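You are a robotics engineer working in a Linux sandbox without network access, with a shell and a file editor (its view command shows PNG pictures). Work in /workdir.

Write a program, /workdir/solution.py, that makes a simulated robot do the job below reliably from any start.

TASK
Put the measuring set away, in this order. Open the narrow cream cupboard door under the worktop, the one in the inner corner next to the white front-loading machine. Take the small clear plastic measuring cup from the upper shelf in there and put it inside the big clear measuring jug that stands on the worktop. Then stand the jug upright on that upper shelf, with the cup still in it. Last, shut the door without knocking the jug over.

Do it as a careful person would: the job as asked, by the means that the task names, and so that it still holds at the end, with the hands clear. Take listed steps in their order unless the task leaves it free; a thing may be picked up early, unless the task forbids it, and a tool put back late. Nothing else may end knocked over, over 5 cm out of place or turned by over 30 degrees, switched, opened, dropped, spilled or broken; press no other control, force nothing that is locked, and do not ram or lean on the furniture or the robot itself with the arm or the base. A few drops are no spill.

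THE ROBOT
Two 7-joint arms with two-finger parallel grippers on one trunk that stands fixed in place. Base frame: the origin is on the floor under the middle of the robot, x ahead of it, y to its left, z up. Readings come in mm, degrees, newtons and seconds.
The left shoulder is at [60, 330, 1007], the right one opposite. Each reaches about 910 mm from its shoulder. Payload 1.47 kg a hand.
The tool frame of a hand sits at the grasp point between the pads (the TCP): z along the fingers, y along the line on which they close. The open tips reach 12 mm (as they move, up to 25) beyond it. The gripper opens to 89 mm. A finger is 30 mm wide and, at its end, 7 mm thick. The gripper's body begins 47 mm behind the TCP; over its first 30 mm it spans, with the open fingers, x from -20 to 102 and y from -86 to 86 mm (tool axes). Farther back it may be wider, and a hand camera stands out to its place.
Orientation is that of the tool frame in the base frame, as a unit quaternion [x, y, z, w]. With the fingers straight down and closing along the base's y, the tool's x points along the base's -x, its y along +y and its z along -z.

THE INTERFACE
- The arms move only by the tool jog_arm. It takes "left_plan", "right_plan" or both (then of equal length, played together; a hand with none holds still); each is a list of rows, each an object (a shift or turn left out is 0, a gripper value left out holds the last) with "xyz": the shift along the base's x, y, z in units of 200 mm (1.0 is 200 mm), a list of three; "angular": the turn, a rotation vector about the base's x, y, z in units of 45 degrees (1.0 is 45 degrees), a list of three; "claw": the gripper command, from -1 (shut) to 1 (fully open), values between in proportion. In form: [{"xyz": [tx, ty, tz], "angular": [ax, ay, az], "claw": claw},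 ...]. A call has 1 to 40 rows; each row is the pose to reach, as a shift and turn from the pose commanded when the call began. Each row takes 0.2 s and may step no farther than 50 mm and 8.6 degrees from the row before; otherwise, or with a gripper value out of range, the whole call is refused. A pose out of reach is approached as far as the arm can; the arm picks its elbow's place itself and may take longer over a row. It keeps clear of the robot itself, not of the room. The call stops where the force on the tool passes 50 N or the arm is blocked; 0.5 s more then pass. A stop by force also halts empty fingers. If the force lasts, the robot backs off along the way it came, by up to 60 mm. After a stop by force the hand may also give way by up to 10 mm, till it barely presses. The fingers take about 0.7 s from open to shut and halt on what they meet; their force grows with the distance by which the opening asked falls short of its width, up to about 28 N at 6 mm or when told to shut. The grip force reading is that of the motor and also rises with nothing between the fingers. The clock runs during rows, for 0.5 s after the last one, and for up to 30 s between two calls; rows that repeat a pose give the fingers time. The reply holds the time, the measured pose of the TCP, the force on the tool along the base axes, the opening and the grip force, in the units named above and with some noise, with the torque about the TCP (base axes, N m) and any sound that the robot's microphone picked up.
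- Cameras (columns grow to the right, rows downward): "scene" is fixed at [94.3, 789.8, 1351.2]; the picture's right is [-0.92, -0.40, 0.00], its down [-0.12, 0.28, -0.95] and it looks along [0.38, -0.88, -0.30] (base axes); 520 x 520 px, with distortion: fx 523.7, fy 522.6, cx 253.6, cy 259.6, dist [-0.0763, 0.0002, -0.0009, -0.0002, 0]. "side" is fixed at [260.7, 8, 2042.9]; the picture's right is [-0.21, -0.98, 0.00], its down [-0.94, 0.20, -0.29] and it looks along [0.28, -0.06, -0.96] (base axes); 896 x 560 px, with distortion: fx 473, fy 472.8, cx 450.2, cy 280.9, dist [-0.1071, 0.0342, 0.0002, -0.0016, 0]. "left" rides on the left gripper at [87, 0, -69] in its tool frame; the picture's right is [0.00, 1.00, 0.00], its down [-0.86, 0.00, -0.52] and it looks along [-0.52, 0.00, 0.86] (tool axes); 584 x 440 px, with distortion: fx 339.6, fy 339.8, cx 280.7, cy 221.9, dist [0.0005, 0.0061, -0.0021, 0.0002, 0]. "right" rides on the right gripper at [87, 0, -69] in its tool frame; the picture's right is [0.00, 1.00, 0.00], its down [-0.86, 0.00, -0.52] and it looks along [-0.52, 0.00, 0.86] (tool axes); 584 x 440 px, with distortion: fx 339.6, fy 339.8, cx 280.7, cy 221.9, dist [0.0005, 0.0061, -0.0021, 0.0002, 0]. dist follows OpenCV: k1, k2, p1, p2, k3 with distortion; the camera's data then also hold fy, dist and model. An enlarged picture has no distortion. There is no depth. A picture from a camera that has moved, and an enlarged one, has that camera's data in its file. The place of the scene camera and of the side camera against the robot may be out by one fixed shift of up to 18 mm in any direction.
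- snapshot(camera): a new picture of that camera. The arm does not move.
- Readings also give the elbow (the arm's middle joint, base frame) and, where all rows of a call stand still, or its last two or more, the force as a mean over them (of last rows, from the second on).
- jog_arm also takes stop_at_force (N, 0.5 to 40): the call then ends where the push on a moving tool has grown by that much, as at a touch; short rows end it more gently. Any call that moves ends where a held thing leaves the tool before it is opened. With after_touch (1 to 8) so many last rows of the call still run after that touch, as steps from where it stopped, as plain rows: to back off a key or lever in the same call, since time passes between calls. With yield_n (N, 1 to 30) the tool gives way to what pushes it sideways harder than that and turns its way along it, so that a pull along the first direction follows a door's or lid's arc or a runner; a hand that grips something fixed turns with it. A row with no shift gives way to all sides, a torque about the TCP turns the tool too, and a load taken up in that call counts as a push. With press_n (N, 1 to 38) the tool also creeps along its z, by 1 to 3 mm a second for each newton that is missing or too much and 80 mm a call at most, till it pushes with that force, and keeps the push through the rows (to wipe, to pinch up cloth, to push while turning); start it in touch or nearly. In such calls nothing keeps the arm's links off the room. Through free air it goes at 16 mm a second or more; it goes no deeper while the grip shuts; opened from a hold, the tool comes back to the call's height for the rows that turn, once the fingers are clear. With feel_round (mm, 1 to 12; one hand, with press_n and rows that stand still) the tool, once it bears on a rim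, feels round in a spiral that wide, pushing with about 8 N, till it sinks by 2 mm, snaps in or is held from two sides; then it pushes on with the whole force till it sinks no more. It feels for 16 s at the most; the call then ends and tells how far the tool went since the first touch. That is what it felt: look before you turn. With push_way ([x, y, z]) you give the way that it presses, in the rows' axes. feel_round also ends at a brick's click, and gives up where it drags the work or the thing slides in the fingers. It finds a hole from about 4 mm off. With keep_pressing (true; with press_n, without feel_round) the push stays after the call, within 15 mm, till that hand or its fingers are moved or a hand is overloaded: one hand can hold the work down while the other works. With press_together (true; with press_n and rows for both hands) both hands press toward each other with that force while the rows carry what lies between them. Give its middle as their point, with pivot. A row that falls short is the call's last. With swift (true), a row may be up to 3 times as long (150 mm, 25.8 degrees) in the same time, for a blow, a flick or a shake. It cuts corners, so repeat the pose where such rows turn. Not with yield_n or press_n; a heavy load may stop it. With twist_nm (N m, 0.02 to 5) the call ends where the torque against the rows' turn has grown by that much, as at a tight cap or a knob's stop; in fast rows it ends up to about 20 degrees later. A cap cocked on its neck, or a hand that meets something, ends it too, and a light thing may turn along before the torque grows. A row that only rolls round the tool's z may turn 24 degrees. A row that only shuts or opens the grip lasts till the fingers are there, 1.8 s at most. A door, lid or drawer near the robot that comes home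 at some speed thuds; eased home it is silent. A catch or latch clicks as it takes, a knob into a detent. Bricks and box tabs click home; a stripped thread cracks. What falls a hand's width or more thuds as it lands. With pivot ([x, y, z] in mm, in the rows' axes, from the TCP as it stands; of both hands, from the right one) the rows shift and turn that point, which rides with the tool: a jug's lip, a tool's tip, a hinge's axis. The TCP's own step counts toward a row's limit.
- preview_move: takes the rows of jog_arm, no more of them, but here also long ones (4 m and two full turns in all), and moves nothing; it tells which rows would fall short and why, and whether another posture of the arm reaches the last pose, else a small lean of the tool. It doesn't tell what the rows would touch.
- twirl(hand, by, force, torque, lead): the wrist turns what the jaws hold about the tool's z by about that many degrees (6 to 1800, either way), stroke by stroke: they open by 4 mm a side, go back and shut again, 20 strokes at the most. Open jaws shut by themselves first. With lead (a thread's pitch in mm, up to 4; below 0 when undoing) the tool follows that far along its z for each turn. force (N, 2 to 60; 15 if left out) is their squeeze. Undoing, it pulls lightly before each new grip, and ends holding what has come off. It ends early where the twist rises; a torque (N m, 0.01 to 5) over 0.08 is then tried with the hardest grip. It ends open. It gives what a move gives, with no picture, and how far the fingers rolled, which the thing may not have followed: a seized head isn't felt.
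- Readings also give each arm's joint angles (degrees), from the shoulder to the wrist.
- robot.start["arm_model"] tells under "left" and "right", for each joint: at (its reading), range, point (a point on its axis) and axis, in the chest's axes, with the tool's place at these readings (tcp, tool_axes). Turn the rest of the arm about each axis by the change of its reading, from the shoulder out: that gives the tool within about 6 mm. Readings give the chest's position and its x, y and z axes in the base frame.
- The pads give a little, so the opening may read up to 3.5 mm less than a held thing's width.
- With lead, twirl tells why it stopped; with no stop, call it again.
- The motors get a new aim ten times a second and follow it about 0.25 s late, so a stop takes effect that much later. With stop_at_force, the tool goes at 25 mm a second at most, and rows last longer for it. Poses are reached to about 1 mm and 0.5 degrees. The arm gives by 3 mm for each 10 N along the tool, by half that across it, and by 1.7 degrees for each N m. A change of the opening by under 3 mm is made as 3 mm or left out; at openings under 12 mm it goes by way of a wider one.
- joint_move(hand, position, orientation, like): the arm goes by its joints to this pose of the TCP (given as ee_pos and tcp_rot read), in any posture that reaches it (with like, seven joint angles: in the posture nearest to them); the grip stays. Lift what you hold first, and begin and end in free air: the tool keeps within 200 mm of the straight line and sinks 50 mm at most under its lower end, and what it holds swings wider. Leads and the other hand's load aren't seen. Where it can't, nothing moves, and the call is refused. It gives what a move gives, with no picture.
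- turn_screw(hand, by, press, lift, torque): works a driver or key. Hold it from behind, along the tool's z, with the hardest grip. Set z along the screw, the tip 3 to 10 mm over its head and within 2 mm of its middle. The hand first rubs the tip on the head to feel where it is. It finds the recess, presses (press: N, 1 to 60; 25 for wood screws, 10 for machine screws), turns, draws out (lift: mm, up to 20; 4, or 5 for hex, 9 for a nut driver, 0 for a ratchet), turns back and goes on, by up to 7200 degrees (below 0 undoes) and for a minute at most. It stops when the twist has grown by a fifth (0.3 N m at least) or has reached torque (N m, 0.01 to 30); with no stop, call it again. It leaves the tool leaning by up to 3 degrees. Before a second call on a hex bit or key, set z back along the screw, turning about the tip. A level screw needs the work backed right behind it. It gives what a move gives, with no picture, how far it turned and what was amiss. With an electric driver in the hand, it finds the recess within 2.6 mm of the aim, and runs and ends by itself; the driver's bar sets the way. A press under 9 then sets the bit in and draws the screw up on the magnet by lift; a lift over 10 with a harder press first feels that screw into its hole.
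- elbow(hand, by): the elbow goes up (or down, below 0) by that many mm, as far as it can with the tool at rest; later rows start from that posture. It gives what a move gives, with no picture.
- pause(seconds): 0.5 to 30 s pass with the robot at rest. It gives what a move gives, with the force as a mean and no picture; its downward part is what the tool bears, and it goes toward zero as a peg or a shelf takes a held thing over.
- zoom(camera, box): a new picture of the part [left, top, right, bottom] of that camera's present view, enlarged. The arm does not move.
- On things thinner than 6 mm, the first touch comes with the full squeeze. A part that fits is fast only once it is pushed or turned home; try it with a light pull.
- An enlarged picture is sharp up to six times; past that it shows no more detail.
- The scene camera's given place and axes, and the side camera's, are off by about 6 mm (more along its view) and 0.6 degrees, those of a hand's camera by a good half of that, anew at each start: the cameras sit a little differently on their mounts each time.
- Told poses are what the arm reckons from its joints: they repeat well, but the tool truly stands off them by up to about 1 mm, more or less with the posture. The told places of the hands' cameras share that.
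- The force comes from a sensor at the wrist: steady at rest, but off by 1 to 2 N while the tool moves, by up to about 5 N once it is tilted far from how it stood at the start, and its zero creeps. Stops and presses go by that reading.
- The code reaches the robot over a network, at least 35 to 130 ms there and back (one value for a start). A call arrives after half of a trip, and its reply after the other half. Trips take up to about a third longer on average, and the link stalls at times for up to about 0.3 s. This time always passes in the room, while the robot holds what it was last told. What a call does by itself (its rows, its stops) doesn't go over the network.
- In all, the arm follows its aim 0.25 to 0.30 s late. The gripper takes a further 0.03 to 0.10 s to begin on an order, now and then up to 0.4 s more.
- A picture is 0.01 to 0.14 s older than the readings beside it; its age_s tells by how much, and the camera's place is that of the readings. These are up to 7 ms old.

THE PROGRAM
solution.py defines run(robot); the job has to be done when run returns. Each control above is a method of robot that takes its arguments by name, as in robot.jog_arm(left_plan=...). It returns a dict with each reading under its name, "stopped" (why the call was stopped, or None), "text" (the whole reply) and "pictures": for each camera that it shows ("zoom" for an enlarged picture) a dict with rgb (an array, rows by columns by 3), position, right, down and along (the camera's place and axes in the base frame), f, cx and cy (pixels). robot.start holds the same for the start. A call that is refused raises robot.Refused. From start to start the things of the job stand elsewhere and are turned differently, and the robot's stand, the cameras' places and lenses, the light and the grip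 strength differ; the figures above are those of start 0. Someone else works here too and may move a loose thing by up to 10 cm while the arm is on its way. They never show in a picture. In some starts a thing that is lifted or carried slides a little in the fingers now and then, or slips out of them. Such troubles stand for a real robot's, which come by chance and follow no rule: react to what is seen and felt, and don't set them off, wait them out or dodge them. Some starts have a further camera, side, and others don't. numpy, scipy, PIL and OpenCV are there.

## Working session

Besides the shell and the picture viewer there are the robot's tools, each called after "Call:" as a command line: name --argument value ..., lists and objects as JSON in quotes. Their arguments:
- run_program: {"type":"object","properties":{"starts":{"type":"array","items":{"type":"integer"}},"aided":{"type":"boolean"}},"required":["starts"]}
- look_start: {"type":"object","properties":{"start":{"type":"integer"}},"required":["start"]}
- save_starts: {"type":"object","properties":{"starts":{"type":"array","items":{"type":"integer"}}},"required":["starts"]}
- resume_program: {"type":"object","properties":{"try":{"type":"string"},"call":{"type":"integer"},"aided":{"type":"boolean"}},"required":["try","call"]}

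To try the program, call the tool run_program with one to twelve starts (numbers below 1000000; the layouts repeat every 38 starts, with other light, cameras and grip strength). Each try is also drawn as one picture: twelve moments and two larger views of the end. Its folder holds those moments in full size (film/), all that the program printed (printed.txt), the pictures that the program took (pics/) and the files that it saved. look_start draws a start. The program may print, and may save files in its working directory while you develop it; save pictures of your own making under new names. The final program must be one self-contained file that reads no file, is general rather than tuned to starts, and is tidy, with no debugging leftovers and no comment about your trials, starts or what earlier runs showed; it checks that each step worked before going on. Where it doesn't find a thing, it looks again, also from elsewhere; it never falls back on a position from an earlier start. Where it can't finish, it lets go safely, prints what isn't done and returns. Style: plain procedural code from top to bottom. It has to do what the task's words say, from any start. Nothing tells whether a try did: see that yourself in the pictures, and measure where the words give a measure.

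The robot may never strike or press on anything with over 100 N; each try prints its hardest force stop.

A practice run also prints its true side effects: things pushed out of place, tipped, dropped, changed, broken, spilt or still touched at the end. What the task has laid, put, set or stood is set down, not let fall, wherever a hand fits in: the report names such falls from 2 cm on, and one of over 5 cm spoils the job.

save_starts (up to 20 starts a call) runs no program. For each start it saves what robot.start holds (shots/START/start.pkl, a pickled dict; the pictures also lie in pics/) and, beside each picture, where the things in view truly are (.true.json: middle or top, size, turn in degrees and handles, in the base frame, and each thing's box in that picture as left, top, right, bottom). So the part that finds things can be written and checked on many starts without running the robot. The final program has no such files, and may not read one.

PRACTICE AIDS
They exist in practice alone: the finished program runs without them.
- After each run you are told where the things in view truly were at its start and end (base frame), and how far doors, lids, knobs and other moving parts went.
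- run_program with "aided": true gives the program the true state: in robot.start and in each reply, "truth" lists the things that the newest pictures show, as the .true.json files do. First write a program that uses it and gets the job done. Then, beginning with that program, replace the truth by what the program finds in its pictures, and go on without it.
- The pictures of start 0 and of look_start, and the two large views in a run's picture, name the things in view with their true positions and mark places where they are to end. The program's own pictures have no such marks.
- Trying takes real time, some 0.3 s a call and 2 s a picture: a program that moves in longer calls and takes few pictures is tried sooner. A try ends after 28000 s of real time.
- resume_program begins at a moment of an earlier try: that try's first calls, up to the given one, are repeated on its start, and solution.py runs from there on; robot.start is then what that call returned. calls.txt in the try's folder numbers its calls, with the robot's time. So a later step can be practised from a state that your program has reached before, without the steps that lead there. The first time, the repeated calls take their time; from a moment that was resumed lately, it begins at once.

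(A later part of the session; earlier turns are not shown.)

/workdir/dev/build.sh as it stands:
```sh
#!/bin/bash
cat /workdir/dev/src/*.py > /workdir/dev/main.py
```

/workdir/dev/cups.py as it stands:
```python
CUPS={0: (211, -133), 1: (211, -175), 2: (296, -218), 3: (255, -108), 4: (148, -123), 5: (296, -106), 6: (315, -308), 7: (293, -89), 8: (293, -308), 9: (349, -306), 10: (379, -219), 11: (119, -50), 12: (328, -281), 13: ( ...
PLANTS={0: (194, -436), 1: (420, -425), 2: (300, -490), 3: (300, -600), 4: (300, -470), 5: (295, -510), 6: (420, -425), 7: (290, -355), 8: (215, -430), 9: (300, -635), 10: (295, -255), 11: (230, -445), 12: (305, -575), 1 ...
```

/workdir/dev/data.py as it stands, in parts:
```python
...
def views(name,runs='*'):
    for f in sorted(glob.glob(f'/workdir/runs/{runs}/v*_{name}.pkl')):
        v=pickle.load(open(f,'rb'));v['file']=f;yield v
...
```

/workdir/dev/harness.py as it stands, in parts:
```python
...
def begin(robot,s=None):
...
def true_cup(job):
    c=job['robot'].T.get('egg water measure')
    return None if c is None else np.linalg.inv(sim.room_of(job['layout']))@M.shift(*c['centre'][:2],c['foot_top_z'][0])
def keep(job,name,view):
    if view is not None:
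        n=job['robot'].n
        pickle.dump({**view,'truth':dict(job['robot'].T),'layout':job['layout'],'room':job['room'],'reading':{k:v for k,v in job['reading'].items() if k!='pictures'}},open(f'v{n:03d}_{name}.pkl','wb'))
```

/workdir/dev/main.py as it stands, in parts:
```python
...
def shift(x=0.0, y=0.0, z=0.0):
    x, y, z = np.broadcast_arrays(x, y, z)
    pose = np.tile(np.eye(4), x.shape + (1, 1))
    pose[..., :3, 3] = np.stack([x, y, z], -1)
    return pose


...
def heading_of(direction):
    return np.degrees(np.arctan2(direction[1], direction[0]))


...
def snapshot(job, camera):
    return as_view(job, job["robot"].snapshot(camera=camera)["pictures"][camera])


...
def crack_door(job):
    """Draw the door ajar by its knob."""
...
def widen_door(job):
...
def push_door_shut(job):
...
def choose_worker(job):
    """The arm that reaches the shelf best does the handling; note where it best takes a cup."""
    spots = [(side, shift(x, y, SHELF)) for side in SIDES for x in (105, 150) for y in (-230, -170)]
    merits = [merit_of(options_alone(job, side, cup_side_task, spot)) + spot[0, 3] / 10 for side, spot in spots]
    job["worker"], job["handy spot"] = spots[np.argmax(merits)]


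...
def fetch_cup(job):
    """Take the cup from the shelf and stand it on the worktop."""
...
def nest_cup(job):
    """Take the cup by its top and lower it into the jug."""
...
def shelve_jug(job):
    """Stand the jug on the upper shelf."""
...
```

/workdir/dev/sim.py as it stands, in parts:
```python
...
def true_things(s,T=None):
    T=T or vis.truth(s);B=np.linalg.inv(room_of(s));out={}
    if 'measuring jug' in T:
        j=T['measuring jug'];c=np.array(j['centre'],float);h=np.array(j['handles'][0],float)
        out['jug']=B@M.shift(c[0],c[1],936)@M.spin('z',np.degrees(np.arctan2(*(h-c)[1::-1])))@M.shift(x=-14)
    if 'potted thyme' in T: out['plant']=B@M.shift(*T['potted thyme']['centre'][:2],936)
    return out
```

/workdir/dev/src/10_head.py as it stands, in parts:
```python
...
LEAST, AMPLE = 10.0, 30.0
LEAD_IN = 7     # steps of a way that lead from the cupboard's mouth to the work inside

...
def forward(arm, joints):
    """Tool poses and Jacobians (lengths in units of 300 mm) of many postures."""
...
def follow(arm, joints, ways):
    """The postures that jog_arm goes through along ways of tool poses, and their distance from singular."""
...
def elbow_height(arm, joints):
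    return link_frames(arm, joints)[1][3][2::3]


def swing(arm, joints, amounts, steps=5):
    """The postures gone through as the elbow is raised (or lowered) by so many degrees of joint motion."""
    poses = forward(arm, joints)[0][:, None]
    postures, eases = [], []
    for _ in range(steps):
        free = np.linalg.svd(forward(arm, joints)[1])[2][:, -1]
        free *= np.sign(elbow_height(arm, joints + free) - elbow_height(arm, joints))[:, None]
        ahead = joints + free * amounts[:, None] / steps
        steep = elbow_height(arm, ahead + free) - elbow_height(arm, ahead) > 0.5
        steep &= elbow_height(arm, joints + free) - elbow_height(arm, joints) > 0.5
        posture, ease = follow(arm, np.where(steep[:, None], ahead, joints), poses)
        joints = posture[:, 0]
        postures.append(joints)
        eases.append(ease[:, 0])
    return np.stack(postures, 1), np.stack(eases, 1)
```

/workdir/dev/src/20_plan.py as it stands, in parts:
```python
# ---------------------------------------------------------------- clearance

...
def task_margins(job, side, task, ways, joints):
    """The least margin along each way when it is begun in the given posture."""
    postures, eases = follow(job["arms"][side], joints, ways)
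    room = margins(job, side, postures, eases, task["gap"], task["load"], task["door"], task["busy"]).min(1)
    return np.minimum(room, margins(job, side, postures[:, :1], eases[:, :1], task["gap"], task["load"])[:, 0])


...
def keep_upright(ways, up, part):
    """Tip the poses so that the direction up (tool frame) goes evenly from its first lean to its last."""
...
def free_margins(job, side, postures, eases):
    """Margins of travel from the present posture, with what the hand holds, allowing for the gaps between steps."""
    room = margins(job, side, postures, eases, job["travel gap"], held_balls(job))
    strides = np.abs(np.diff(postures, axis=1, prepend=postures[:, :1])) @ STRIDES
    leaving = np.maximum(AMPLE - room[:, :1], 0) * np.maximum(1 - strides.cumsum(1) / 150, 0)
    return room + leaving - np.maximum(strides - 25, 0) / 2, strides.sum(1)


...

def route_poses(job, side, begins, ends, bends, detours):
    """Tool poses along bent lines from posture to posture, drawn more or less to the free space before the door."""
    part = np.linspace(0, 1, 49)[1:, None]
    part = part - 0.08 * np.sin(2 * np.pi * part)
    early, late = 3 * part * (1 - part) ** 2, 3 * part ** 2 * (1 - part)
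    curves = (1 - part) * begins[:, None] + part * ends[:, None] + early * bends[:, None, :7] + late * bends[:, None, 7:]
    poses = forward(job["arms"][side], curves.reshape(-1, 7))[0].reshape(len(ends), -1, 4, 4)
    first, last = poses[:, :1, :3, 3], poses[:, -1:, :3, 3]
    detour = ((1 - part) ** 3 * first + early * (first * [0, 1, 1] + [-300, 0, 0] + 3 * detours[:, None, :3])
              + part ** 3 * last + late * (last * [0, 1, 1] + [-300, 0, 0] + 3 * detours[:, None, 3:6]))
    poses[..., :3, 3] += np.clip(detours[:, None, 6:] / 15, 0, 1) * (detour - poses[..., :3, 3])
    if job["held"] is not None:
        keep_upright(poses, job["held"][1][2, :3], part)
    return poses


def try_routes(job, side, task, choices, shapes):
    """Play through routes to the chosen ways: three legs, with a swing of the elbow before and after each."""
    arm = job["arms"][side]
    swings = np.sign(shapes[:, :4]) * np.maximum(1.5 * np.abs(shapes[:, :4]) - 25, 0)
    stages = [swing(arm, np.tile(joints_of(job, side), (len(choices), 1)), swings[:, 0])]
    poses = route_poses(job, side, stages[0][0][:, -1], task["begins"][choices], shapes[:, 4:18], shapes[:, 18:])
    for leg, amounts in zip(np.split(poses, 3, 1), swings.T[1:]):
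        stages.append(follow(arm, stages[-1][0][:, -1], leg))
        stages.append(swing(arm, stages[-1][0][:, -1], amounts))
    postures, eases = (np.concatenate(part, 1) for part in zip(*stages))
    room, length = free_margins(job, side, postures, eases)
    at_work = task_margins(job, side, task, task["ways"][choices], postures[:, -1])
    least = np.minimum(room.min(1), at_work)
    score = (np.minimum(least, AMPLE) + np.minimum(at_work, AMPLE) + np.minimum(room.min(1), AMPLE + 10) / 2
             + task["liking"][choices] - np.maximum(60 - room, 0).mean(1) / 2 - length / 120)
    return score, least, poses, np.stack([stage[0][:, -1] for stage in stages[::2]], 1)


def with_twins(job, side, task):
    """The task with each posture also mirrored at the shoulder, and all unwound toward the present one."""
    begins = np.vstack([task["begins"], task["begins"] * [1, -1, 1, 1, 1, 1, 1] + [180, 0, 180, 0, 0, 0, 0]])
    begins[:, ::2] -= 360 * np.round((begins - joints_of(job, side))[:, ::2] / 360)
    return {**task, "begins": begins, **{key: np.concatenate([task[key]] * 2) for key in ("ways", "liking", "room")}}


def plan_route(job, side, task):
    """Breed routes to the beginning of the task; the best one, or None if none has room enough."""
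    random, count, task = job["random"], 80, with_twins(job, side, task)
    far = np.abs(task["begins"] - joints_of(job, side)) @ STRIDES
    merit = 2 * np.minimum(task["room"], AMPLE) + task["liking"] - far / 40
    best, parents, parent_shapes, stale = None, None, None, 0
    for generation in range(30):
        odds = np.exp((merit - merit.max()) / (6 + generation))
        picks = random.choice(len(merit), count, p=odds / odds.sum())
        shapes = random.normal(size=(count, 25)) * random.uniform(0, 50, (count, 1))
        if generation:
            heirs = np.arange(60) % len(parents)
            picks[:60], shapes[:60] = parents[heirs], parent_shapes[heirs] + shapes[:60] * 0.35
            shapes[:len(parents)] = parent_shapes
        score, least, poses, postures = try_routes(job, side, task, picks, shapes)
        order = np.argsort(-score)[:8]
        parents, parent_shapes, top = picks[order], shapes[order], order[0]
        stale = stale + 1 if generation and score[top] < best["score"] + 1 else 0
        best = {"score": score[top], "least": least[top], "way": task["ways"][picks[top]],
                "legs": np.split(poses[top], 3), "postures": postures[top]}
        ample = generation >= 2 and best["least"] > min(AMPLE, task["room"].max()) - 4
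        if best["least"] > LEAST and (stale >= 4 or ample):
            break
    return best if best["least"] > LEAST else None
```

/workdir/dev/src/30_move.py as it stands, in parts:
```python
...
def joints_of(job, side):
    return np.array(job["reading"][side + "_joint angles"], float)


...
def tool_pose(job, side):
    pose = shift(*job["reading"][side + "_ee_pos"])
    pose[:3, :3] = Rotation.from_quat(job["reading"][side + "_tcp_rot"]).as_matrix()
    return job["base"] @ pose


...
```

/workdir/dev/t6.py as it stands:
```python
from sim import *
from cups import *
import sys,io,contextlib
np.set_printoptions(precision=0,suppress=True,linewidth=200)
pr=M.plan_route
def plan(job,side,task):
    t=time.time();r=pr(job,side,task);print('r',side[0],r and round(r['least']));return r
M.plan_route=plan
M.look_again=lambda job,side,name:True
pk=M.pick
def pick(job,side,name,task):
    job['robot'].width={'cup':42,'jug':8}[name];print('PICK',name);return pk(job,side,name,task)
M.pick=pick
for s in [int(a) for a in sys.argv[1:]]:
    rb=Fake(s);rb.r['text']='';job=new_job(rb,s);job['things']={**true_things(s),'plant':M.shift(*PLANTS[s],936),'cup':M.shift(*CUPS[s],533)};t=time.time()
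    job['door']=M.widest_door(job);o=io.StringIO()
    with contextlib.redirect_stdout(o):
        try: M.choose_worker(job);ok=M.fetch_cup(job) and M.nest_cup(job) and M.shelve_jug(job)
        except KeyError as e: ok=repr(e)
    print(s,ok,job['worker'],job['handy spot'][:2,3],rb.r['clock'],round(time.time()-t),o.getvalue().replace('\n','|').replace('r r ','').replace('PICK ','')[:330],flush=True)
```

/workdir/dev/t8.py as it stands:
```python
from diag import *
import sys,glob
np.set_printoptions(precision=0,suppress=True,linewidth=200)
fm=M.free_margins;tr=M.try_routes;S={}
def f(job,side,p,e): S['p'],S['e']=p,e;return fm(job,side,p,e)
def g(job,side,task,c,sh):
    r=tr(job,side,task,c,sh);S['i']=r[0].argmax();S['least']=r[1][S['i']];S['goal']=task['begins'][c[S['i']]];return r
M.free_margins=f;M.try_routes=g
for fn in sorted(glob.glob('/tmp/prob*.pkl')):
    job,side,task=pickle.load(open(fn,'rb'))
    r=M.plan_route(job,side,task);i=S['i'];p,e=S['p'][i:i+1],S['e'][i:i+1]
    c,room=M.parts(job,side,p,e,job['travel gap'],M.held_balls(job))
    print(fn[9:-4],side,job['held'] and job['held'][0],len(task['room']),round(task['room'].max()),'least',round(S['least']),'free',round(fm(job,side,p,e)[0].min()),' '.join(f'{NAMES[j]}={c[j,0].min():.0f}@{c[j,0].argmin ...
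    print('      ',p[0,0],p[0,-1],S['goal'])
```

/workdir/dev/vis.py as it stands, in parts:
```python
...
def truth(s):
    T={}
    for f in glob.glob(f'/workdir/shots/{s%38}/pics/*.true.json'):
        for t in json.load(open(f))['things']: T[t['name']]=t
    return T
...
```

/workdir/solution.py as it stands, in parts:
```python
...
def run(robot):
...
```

```bash
cd /workdir/dev; export OMP_NUM_THREADS=1; python - <<'E'
import re
p='src/10_head.py';s=open(p).read()
old=s[s.index('def swing('):s.index('# ---------------------------------------------------------------- clearance')]
new='''def raising(arm, joints):
    """The joint motion, one degree long, that raises the elbow and leaves the tool at rest."""
    free = np.linalg.svd(forward(arm, joints)[1])[2][:, -1]
    return free * np.sign(elbow_height(arm, joints + free) - elbow_height(arm, joints))[:, None]


def swing(arm, joints, amounts, steps=4):
    """The postures gone through as the elbow is raised (or lowered) by so many degrees of joint motion."""
    poses = forward(arm, joints)[0][:, None]
    postures, eases = [], []
    for _ in range(steps):
        free = raising(arm, joints)
        ahead = joints + free * amounts[:, None] / steps
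        steep = elbow_height(arm, ahead + free) - elbow_height(arm, ahead) > 0.5
        steep &= elbow_height(arm, joints + free) - elbow_height(arm, joints) > 0.5
        posture, ease = follow(arm, np.where(steep[:, None], ahead, joints), poses)
        joints = posture[:, 0]
        postures.append(joints)
        eases.append(ease[:, 0])
    return np.stack(postures, 1), np.stack(eases, 1)


'''
open(p,'w').write(s.replace(old,new))
p='src/20_plan.py';s=open(p).read()
old=s[s.index('def route_poses('):s.index('def plan_route(')]
new='''def route_poses(job, side, begins, ends, bends, detours):
    """Bent lines from posture to posture, and their tool poses, drawn more or less to the free space before the door."""
    part = np.linspace(0, 1, 49)[1:, None]
    part = part - 0.08 * np.sin(2 * np.pi * part)
    early, late = 3 * part * (1 - part) ** 2, 3 * part ** 2 * (1 - part)
    curves = (1 - part) * begins[:, None] + part * ends[:, None] + early * bends[:, None, :7] + late * bends[:, None, 7:]
    poses = forward(job["arms"][side], curves.reshape(-1, 7))[0].reshape(len(ends), -1, 4, 4)
    first, last = poses[:, :1, :3, 3], poses[:, -1:, :3, 3]
    detour = ((1 - part) ** 3 * first + early * (first * [0, 1, 1] + [-300, 0, 0] + 3 * detours[:, None, :3])
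              + part ** 3 * last + late * (last * [0, 1, 1] + [-300, 0, 0] + 3 * detours[:, None, 3:6]))
    poses[..., :3, 3] += np.clip(detours[:, None, 6:] / 15, 0, 1) * (detour - poses[..., :3, 3])
    if job["held"] is not None:
        keep_upright(poses, job["held"][1][2, :3], part)
    return curves, poses


def try_routes(job, side, task, choices, shapes):
    """Play through routes to the chosen ways: a few legs, with a swing of the elbow before and after each."""
    arm, goals = job["arms"][side], task["begins"][choices]
    first_swing = np.sign(shapes[:, 0]) * np.maximum(1.5 * np.abs(shapes[:, 0]) - 25, 0)
    stages = [swing(arm, np.tile(joints_of(job, side), (len(choices), 1)), first_swing)]
    curves, poses = route_poses(job, side, stages[0][0][:, -1], goals, shapes[:, 1:15], shapes[:, 15:])
    for leg, curve in zip(np.split(poses, LEGS, 1), np.split(curves, LEGS, 1)):
        stages.append(follow(arm, stages[-1][0][:, -1], leg))
        joints = stages[-1][0][:, -1]
        astray = ((curve[:, -1] - joints) * raising(arm, joints)).sum(1).clip(-70, 70)
        stages.append(swing(arm, joints, astray * (np.abs(astray) > 8)))
    postures, eases = (np.concatenate(part, 1) for part in zip(*stages))
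    room, length = free_margins(job, side, postures, eases)
    at_work = task_margins(job, side, task, task["ways"][choices], postures[:, -1])
    least = np.minimum(room.min(1), at_work)
    missed = np.linalg.norm(postures[:, -1] - goals, axis=1) * np.clip(1 - at_work / AMPLE, 0, 1)
    score = (np.minimum(least, AMPLE) + np.minimum(at_work, AMPLE) + np.minimum(room.min(1), AMPLE + 10) / 2
             + task["liking"][choices] - np.maximum(60 - room, 0).mean(1) / 2 - length / 120 - missed)
    return score, least, poses, np.stack([stage[0][:, -1] for stage in stages[::2]], 1)


def with_twins(task):
    """The task with each posture also mirrored at the shoulder."""
    twins = (task["begins"] * [1, -1, 1, 1, 1, 1, 1] + [0, 180, 0, 180, 180, 180, 180]) % 360 - 180
    return {**task, "begins": np.vstack([task["begins"], twins]),
            **{key: np.concatenate([task[key]] * 2) for key in ("ways", "liking", "room")}}


'''
s=s.replace(old,new).replace('with_twins(job, side, task)','with_twins(task)').replace('(count, 25)','(count, 22)').replace('np.split(poses[top], 3)','np.split(poses[top], LEGS)')
open(p,'w').write(s)
p='src/10_head.py';s=open(p).read()
s=s.replace('LEAD_IN = 7 ','LEGS = 4        # parts of a route, between which the elbow is set\nLEAD_IN = 7 ')
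open(p,'w').write(s)
E
./build.sh; time python t8.py
```

```text
0 right None 609 46 least 17 free 40 room=45@61 trunk=47@53 other=192@41 self1=233@13 self2=94@10 limit=40@62 ease=78@62 ball 51
       [  70.  -33.  -24.   89.  -15.  121. -139.] [  83.   68.  -35.  114. -136.   45. -158.] [  88.   72.  -40.  113. -135.   41. -153.]
10 right jug 590 27 least -28 free 46 room=46@62 trunk=166@53 other=178@38 self1=280@47 self2=148@5 limit=79@56 ease=90@62 ball 58
       [ 41. -13. -19. 116. -63.  83.  96.] [ 49.  45.  -7. 109. -74.  57. 143.] [-71. -98. 111. 111.  48.  37.  69.]
11 right jug 1074 30 least 11 free 11 room=27@18 trunk=27@18 other=221@5 self1=95@28 self2=153@17 limit=63@30 ease=61@27 ball 60
       [-75. -87. 120. 132.  28.  -3.  74.] [ 18. -50. -46. 135. -76.  47.  51.] [  59.  -90.  -44.  135. -105.   96.   51.]
13 left jug 446 22 least -23 free -23 room=30@33 trunk=-23@54 other=159@62 self1=75@36 self2=164@62 limit=24@36 ease=2@62 ball 61
       [-34.  20.  25.  81.  46.  68. -79.] [-79. -82. 137. 148.  75. -13.  55.] [ 22.  58.  10. 139.  68. -82.  19.]
15 right jug 578 27 least -24 free 47 room=47@62 trunk=156@54 other=178@38 self1=235@34 self2=151@15 limit=60@62 ease=77@62 ball 56
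       [ 16. -20. -13. 123. -65.  69.  88.] [  27.   41.    9.  118. -132.   45.  151.] [-98. -69. 139. 123.  33. -32.  35.]
30 right None 227 21 least -151 free -87 room=75@48 trunk=88@50 other=170@36 self1=219@16 self2=87@13 limit=-87@62 ease=85@0 ball 43
       [  58.  -29.  -11.   82.   -7.  127. -135.] [  51.   59.   -2.  101.  -88.   74. -200.] [  81.   68.  -36.  103.  -61.   49. -207.]
32 right jug 9 16 least 4 free 4 room=14@62 trunk=6@51 other=111@39 self1=215@11 self2=128@26 limit=60@67 ease=70@0 ball 32
       [ 73. -62. -56. 135. -95.  41.  61.] [106.  94. -69. 102.  19.  72. 111.] [-73. -99. 108. 102.  25.  74. 107.]
36 right jug 721 40 least -16 free 51 room=51@0 trunk=174@61 other=197@39 self1=293@50 self2=162@34 limit=80@62 ease=79@0 ball 56
       [ 39.   6. -18.  97. -54.  60.  79.] [  53.   44.  -12.  108. -100.   47.  144.] [-79. -85. 115. 115.  15.   2.  76.]
5 right jug 104 18 least 10 free 10 room=10@50 trunk=14@41 other=124@36 self1=292@67 self2=148@4 limit=30@41 ease=49@4 ball 32
       [ 22.  39. -51.  61.  83.  84. -89.] [109. 104. -71. 111.  44.  30.  69.] [109. 105. -71. 111.  47.  31.  68.]
6 right jug 22 15 least 12 free 12 room=12@50 trunk=24@46 other=154@46 self1=82@29 self2=83@20 limit=43@62 ease=70@21 ball 32
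       [-38.  -4.  34. 108. -60.  95. 114.] [-78. -98. 114. 113.  21.  46. 107.] [-78. -99. 114. 113.  23.  47. 105.]Traceback (most recent call last):
  File "<stdin>", line 3, in <module>
ValueError: substring not found

real	0m56.158s
user	0m53.636s
sys	0m2.376s
```

```bash
cd /workdir/dev; grep -n "^# ----\|^def " src/10_head.py | tail -22; grep -n "^def \|^# ---" src/20_plan.py; cat build.sh
```

```text
72:# ---------------------------------------------------------------- poses
74:def shift(x=0.0, y=0.0, z=0.0):
81:def spin(axis, degrees):
91:def aim(yaw, pitch, roll=0.0):
96:def heading_of(direction):
100:def apply(pose, points):
104:def difference(a, b):
111:def between(a, b, step=25.0, turn_step=5.0):
121:# ---------------------------------------------------------------- kinematics
123:def upright_arm(start, side):
139:def set_room(job, room):
149:def link_frames(arm, joints):
165:def forward(arm, joints):
175:def least_motion(jacobian, error, damping=1e-4):
182:def solve(arm, joints, poses):
195:def follow(arm, joints, ways):
212:def elbow_height(arm, joints):
216:def swing(arm, joints, amounts, steps=5):
1:# ---------------------------------------------------------------- clearance
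3:def tip_reach(gap):
8:def finger_balls(gap):
14:def body_balls(arm, joints, riding):
25:def box_distance(centres, boxes):
34:def thing_distance(centres, name, pose):
45:def ball_distance(a, a_radii, b, b_radii):
50:def margins(job, side, postures, eases, gap, load=None, door=None, busy=()):
93:# ---------------------------------------------------------------- planning
95:def spread(dice, *ranges):
100:def make_task(ways, gap, key=0, liking=0.0, load=None, door=None, busy=()):
106:def task_margins(job, side, task, ways, joints):
113:def try_dice(job, side, task, seeds):
128:def options(job, side, maker, *details):
150:def keep_upright(ways, up, part):
160:def free_margins(job, side, postures, eases):
168:def load_balls(name, grasp, lowest=-1e3):
175:def held_balls(job):
179:def route_poses(job, side, begins, ends, bends, detours):
195:def try_routes(job, side, task, choices, shapes):
213:def with_twins(job, side, task):
220:def plan_route(job, side, task):
#!/bin/bash
cat /workdir/dev/src/*.py > /workdir/dev/main.py
```

```bash
cd /workdir/dev; export OMP_NUM_THREADS=1; cat > ed.py <<'E'
"""put(file, text): replace the top-level functions defined in text; drop(file, names); sub(file, old, new)"""
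import re,subprocess
def span(s,name):
    m=re.search(r'^def '+name+r'\(',s,re.M)
    if not m: return None
    n=re.search(r'^(def |# ----|[A-Z_]+[ ,])',s[m.end():],re.M)
    return m.start(),(m.end()+n.start() if n else len(s))
def path(f):
    import glob;return glob.glob('/workdir/dev/src/'+f+'*')[0]
def put(f,text,after=None):
    p=path(f);s=open(p).read();last=after
    for part in re.split(r'^(?=def )',text,flags=re.M)[1:]:
        name=re.match(r'def (\w+)',part).group(1);part=part.rstrip()+'\n\n\n';sp=span(s,name)
        if sp is None: e=span(s,last)[1] if last else len(s);sp=(e,e)
        s=s[:sp[0]]+part+s[sp[1]:];last=name
    open(p,'w').write(s);build()
def drop(f,*names):
    p=path(f);s=open(p).read()
    for n in names: a,b=span(s,n);s=s[:a]+s[b:]
    open(p,'w').write(s);build()
def sub(f,old,new):
    p=path(f);s=open(p).read();assert old in s,old;open(p,'w').write(s.replace(old,new));build()
def build(): subprocess.run('/workdir/dev/build.sh')
E
python - <<'E'
from ed import *
put('10','''
def raising(arm, joints):
    """The joint motion, one degree long, that raises the elbow and leaves the tool at rest."""
    free = np.linalg.svd(forward(arm, joints)[1])[2][:, -1]
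    return free * np.sign(elbow_height(arm, joints + free) - elbow_height(arm, joints))[:, None]


def swing(arm, joints, amounts, steps=4):
    """The postures gone through as the elbow is raised (or lowered) by so many degrees of joint motion."""
    poses = forward(arm, joints)[0][:, None]
    postures, eases = [], []
    for _ in range(steps):
        free = raising(arm, joints)
        ahead = joints + free * amounts[:, None] / steps
        steep = elbow_height(arm, ahead + free) - elbow_height(arm, ahead) > 0.5
        steep &= elbow_height(arm, joints + free) - elbow_height(arm, joints) > 0.5
        posture, ease = follow(arm, np.where(steep[:, None], ahead, joints), poses)
        joints = posture[:, 0]
        postures.append(joints)
        eases.append(ease[:, 0])
    return np.stack(postures, 1), np.stack(eases, 1)
''',after='elbow_height')
put('20','''
def route_poses(job, side, begins, ends, bends, detours):
    """Bent lines from posture to posture, and their tool poses, drawn more or less to the free space before the door."""
    part = np.linspace(0, 1, 49)[1:, None]
    part = part - 0.08 * np.sin(2 * np.pi * part)
    early, late = 3 * part * (1 - part) ** 2, 3 * part ** 2 * (1 - part)
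    curves = (1 - part) * begins[:, None] + part * ends[:, None] + early * bends[:, None, :7] + late * bends[:, None, 7:]
    poses = forward(job["arms"][side], curves.reshape(-1, 7))[0].reshape(len(ends), -1, 4, 4)
    first, last = poses[:, :1, :3, 3], poses[:, -1:, :3, 3]
    detour = ((1 - part) ** 3 * first + early * (first * [0, 1, 1] + [-300, 0, 0] + 3 * detours[:, None, :3])
              + part ** 3 * last + late * (last * [0, 1, 1] + [-300, 0, 0] + 3 * detours[:, None, 3:6]))
    poses[..., :3, 3] += np.clip(detours[:, None, 6:] / 15, 0, 1) * (detour - poses[..., :3, 3])
    if job["held"] is not None:
        keep_upright(poses, job["held"][1][2, :3], part)
    return curves, poses


def try_routes(job, side, task, choices, shapes):
    """Play through routes to the chosen ways: a few legs, with a swing of the elbow before and after each."""
    arm, goals = job["arms"][side], task["begins"][choices]
    first_swing = np.sign(shapes[:, 0]) * np.maximum(1.5 * np.abs(shapes[:, 0]) - 25, 0)
    stages = [swing(arm, np.tile(joints_of(job, side), (len(choices), 1)), first_swing)]
    curves, poses = route_poses(job, side, stages[0][0][:, -1], goals, shapes[:, 1:15], shapes[:, 15:])
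    for leg, curve in zip(np.split(poses, LEGS, 1), np.split(curves, LEGS, 1)):
        stages.append(follow(arm, stages[-1][0][:, -1], leg))
        joints = stages[-1][0][:, -1]
        astray = ((curve[:, -1] - joints) * raising(arm, joints)).sum(1).clip(-70, 70)
        stages.append(swing(arm, joints, astray * (np.abs(astray) > 8)))
    postures, eases = (np.concatenate(part, 1) for part in zip(*stages))
    room, length = free_margins(job, side, postures, eases)
    at_work = task_margins(job, side, task, task["ways"][choices], postures[:, -1])
    least = np.minimum(room.min(1), at_work)
    missed = np.linalg.norm(postures[:, -1] - goals, axis=1) * np.clip(1 - at_work / AMPLE, 0, 1)
    score = (np.minimum(least, AMPLE) + np.minimum(at_work, AMPLE) + np.minimum(room.min(1), AMPLE + 10) / 2
             + task["liking"][choices] - np.maximum(60 - room, 0).mean(1) / 2 - length / 120 - missed)
    return score, least, poses, np.stack([stage[0][:, -1] for stage in stages[::2]], 1)


def with_twins(task):
    """The task with each posture also mirrored at the shoulder."""
    twins = (task["begins"] * [1, -1, 1, 1, 1, 1, 1] + [0, 180, 0, 180, 180, 180, 180]) % 360 - 180
    return {**task, "begins": np.vstack([task["begins"], twins]),
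            **{key: np.concatenate([task[key]] * 2) for key in ("ways", "liking", "room")}}
''')
sub('20','with_twins(job, side, task)','with_twins(task)');sub('20','(count, 25)','(count, 22)');sub('20','np.split(poses[top], 3)','np.split(poses[top], LEGS)')
sub('10','LEAD_IN = 7 ','LEGS = 4        # parts of a route, between which the elbow is set\nLEAD_IN = 7 ')
E
time python t8.py
```

```text
0 right None 609 46 least 33 free 57 room=60@39 trunk=78@63 other=216@59 self1=202@26 self2=98@0 limit=77@63 ease=72@63 ball 47
       [  70.  -33.  -24.   89.  -15.  121. -139.] [ 96.  82. -52. 116. -41.  12. 145.] [ 95.  80. -51. 115. -44.  13. 148.]
10 right jug 590 27 least 14 free 14 room=34@56 trunk=46@51 other=197@67 self1=117@29 self2=146@4 limit=49@29 ease=48@31 ball 32
       [ 41. -13. -19. 116. -63.  83.  96.] [103.  92. -66. 110.  38.  28.  70.] [106. 100. -70. 108.  51.  33.  63.]
11 right jug 1074 30 least -2 free -2 room=5@22 trunk=4@22 other=221@4 self1=165@21 self2=168@13 limit=73@0 ease=69@64 ball 41
       [-75. -88. 120. 132.  30.  -3.  72.] [-57. -37.  16. 143. -21.  23.  32.] [-32. -35.  -5. 141. -47.  31.  50.]
13 left jug 446 22 least -9 free -9 room=2@26 trunk=20@45 other=173@55 self1=69@43 self2=97@67 limit=20@40 ease=14@27 ball 61
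       [-34.  20.  25.  81.  46.  68. -79.] [-117.  -68.  144.  145.   30.  -62.   53.] [-117.  -68.  144.  145.   30.  -62.   53.]
15 right jug 578 27 least 23 free 23 room=39@62 trunk=46@46 other=214@67 self1=100@43 self2=145@54 limit=72@28 ease=45@67 ball 44
       [ 16. -20. -13. 123. -65.  69.  88.] [-82. -88. 122. 112.  58.   2.  38.] [-82. -88. 122. 112.  58.   2.  38.]
30 right None 227 21 least 20 free 47 room=50@42 trunk=120@63 other=233@63 self1=236@0 self2=90@0 limit=70@67 ease=80@67 ball 32
       [  58.  -29.  -11.   82.   -7.  127. -135.] [ 82.  73. -46. 109. -49.  33. 148.] [ 82.  73. -46. 109. -49.  33. 148.]
32 right jug 9 16 least 5 free 5 room=6@58 trunk=11@67 other=70@38 self1=126@24 self2=151@44 limit=54@24 ease=49@15 ball 61
       [ 69. -57. -55. 135. -93.  35.  61.] [112.  92. -67. 112.  18.  67. 112.] [112.  93. -67. 112.  19.  67. 111.]
36 right jug 721 40 least -67 free -67 room=-67@13 trunk=43@50 other=200@45 self1=297@49 self2=170@0 limit=31@31 ease=50@47 ball 58
       [ 39.   6. -18.  97. -54.  60.  79.] [100.  90. -65. 111.  26.   8.  70.] [100.  90. -65. 111.  27.   8.  70.]
5 right jug 104 18 least 2 free 2 room=2@57 trunk=4@47 other=136@55 self1=297@63 self2=150@0 limit=36@63 ease=49@0 ball 60
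       [ 22.  39. -50.  61.  82.  84. -89.] [112. 102. -75. 109.  39.  45.  75.] [112. 102. -75. 109.  39.  45.  75.]
6 right jug 22 15 least 12 free 12 room=15@45 trunk=14@39 other=183@51 self1=143@28 self2=124@26 limit=36@67 ease=50@29 ball 60
       [-38.  -4.  34. 108. -60.  95. 114.] [ -76. -100.  114.  114.   25.   46.  104.] [ -76. -100.  114.  114.   25.   46.  104.]
real	0m48.221s
user	0m45.964s
sys	0m1.955s
```

```bash
cd /workdir/dev; ls; grep -n "LEGS\|def raising\|def with_twins" main.py
```

```text
__pycache__
base.py
build.sh
core0.py
cups.py
data.py
diag.py
ed.py
env.py
fake0.py
harness.py
kin.py
kin0.py
m1.png
m2.png
main.py
mont.py
ov.py
probe.py
sim.py
src
summ.py
t1.py
t2.py
t3.py
t4.py
t5.py
t6.py
t7.py
t8.py
vis.py
69:LEGS = 4        # parts of a route, between which the elbow is set
217:def raising(arm, joints):
439:    for leg, curve in zip(np.split(poses, LEGS, 1), np.split(curves, LEGS, 1)):
454:def with_twins(task):
480:                "legs": np.split(poses[top], LEGS), "postures": postures[top]}
```

```bash
cd /workdir/dev; export OMP_NUM_THREADS=1; python -c "
import vis,data
print(vis.truth(0)['measuring jug'])
v=next(data.views('cupfar'));print(v['truth']['egg water measure'])
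"; (timeout 500 python t6.py 0 1 4 11 > /tmp/a.txt & timeout 500 python t6.py 20 22 15 6 > /tmp/b.txt; wait); cat /tmp/a.txt /tmp/b.txt
```

```text
{'name': 'measuring jug', 'centre': [779.0, -139.0, 1008.0], 'size': [173.0, 120.0, 145.0], 'yaw': 95.0, 'tilt': 0, 'foot_top_z': [936.0, 1081.0], 'handles': [[772.0, -59.0, 1016.0]], 'box': [123, 345, 229, 452]}
{'name': 'egg water measure', 'centre': [754.0, -329.0, 571.0], 'size': [46.0, 45.0, 75.0], 'yaw': 160.0, 'tilt': 0, 'foot_top_z': [533.0, 608.0]}
0 KeyError('jug') right [ 150. -230.] 157.4 27 direct 60.0|r l 60|cup|29|26|jug|36|30|cup|50|28|shelf [-979.  104.  105.]|jug|55|None|shelf [-979.  103.  105.]|
1 KeyError('jug') right [ 150. -230.] 119.1 24 direct 60.0|r l 60|cup|33|30|cup|50|30|shelf [-979.  104.  106.]|jug|36|None|shelf [-979.  104.  105.]|
4 True right [ 150. -230.] 143.3 22 direct 60.0|r l 61|cup|41|27|cup|58|29|shelf [-979.  105.  106.]|jug|54|15|
11 KeyError('jug') right [ 150. -230.] 180.4 47 direct -1000.0|hook 36 [55. 56.]|r l 60|jug|30|26|24|direct 60.0|cup|26|30|cup|46|25|shelf [-979.  104.  105.]|jug|37|None|shelf [-979.  102.  106.]|
20 True right [ 150. -230.] 180.2 20 direct 60.0|r l 64|cup|44|30|jug|41|30|cup|60|26|shelf [-979.  104.  105.]|jug|55|17|
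22 KeyError('jug') right [ 150. -230.] 117.7 23 direct 60.0|r l 47|cup|39|30|cup|60|29|shelf [-979.  105.  106.]|jug|50|None|shelf [-979.  104.  105.]|
15 KeyError('jug') right [ 150. -230.] 137.9 27 direct -1000.0|hook 36 [49. 15.]|r l 64|jug|41|30|direct -1000.0|hook 36 [53. 19.]|jug|50|19|None|direct 60.0|cup|29|30|
6 False right [ 150. -230.] 200.8 101 direct -1000.0|hook 36 [-1000. -1000.]|hook 30 [-1000. -1000.]|hook 25 [   18. -1000.]|r l 60|jug|42|30|direct -1000.0|hook 36 [-1000. -1000.]|hook 30 [-1000. -1000.]|hook 25 [   30. -1000.]|jug|59|None|30|direct -1000.0|hook 36 [-1000. -1000.]|hook 30 [   22. -1000.]|hook 25 [   28. -1000.]|jug|57|None|30|direct -1000.0|hook 36
```

```bash
cd /workdir/dev; cat >> harness.py <<'E'
def true_pose(job,name):
    if name=='cup': return true_cup(job)
    j=job['robot'].T['measuring jug'];X=sim.true_things(job['layout'],job['robot'].T)['jug'];X[2,3]=j['foot_top_z'][0];return X
def report(job,tag):
    T=job['robot'].T;o=[]
    for n,k in (('jug','measuring jug'),('cup','egg water measure')):
        if k in T: X=true_pose(job,n);o.append(f"{n} {X[:3,3]} yaw {M.heading_of(X[:,0]):.0f} tilt {T[k]['tilt']}")
    print('TRUE',tag,' | '.join(o))
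def aided_look(job,side,name):
    keep(job,name+'near',M.snapshot(job,side));report(job,'look '+name)
    X=true_pose(job,name)
    if name=='cup': X=M.shift(*X[:3,3])
    job['things'][name]=X;return True
def spy(job):
    """snapshots after grips and releases"""
    sg=getattr(M.set_gap,'orig',M.set_gap);rw=getattr(M.reach_with,'orig',M.reach_with)
    def set_gap(job,side,gap):
        keep(job,'before',M.snapshot(job,side));report(job,'before gap')
        r=sg(job,side,gap);keep(job,'after',M.snapshot(job,side));report(job,'after gap');return r
    def reach_with(job,side,task):
        if job['held']: keep(job,'held',M.snapshot(job,side));report(job,'held');print('   moment',job['reading'][side+'_moment'],'expected',(M.tool_pose(job,side)@np.linalg.inv(job['held'][1]))[:3,3])
        r=rw(job,side,task)
        if job['held']: keep(job,'held',M.snapshot(job,side));report(job,'arrived');print('   expected',(M.tool_pose(job,side)@np.linalg.inv(job['held'][1]))[:3,3])
        return r
    set_gap.orig=sg;reach_with.orig=rw;M.set_gap=set_gap;M.reach_with=reach_with
def unspy():
    M.set_gap=getattr(M.set_gap,'orig',M.set_gap);M.reach_with=getattr(M.reach_with,'orig',M.reach_with)
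E
cat > ../solution.py <<'E'
import sys;sys.path.insert(0,'/workdir/dev')
from harness import *
from cups import *
def run(robot):
    job=begin(robot);s=job['layout'];unspy()
    job['things'].update(plant=M.shift(*PLANTS[s],936),cup=M.shift(*CUPS[s],533))
    M.look_again=aided_look
    print('crack',M.crack_door(job),job['door'])
    print('widen',M.widen_door(job),job['door'])
    spy(job)
    M.choose_worker(job)
    try: print('RESULT',M.fetch_cup(job) and M.nest_cup(job) and M.shelve_jug(job) and M.push_door_shut(job))
    except KeyError as e: print('KEYERROR',e)
    print(' '*3000)
E
```

```text
(no output)
```

Call:
run_program --starts '[4,11]' --aided true

```text
start 4: the program ran to its end; ended at 220 s after 113 calls; force stops 0; side effects: measuring jug is still touched; picture: runs/016_start4/film.png
truly, at the start (base frame, mm): corner cupboard door middle [604.0, -120.0, 530.0], turned to 0.0 degrees (shut 0.0, open 72.0); measuring jug middle [642.0, -237.0, 1008.0], turned -163.0 degrees
truly, at the end (base frame, mm): corner cupboard door middle [560.0, 85.0, 530.0], turned to 69.9 degrees (shut 0.0, open 72.0); egg water measure middle [653.0, -233.0, 1056.0], turned -103.0 degrees; measuring jug middle [644.0, -240.0, 1087.0], turned -160.0 degrees; potted thyme middle [601.0, -527.0, 1046.0], turned -135.0 degrees
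truly, parts that move: corner cupboard door turns from 0 (shut) to 72 (open) degrees: 0 at the start, 0 to 69.9 on the way, 69.9 at the end; tumble dryer programme dial turns from 0 (shut) to 300 (open) degrees: -0 at the start, -0 to -0 on the way, -0 at the end; tumble dryer power button slides from 0 (shut) to 2 (open) mm: -0 at the start, -0 to -0 on the way, -0 at the end; tumble dryer start button slides from 0 (shut) to 2 (open) mm: -0 at the start, -0 to -0 on the way, -0 at the end; washing machine start button slides from 0 (shut) to 2 (open) mm: -0 at the start, -0 to -0 on the way, -0 at the end; tumble dryer door turns from 0 (shut) to 100 (open) degrees: 0 at the start, 0 to 0 on the way, 0 at the end

start 11: the program ran to its end; ended at 289 s after 157 calls; force stops 0; side effects: measuring jug is still touched; picture: runs/016_start11/film.png
truly, at the start (base frame, mm): corner cupboard door middle [604.0, -190.0, 530.0], turned to 0.0 degrees (shut 0.0, open 72.0); measuring jug middle [638.0, -189.0, 1008.0], turned 39.0 degrees
truly, at the end (base frame, mm): corner cupboard door middle [560.0, 15.0, 530.0], turned to 70.1 degrees (shut 0.0, open 72.0); egg water measure middle [335.0, -666.0, 1058.0], turned -150.0 degrees; measuring jug middle [320.0, -662.0, 1089.0], turned -82.0 degrees; potted thyme middle [570.0, -513.0, 1046.0], turned -135.0 degrees
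truly, parts that move: corner cupboard door turns from 0 (shut) to 72 (open) degrees: 0 at the start, 0 to 70.1 on the way, 70.1 at the end; tumble dryer programme dial turns from 0 (shut) to 300 (open) degrees: -0 at the start, -0 to -0 on the way, -0 at the end; tumble dryer power button slides from 0 (shut) to 2 (open) mm: -0 at the start, -0 to -0 on the way, -0 at the end; tumble dryer start button slides from 0 (shut) to 2 (open) mm: -0 at the start, -0 to -0 on the way, -0 at the end; tumble dryer door turns from 0 (shut) to 100 (open) degrees: 0 at the start, 0 to 0 on the way, 0 at the end
```

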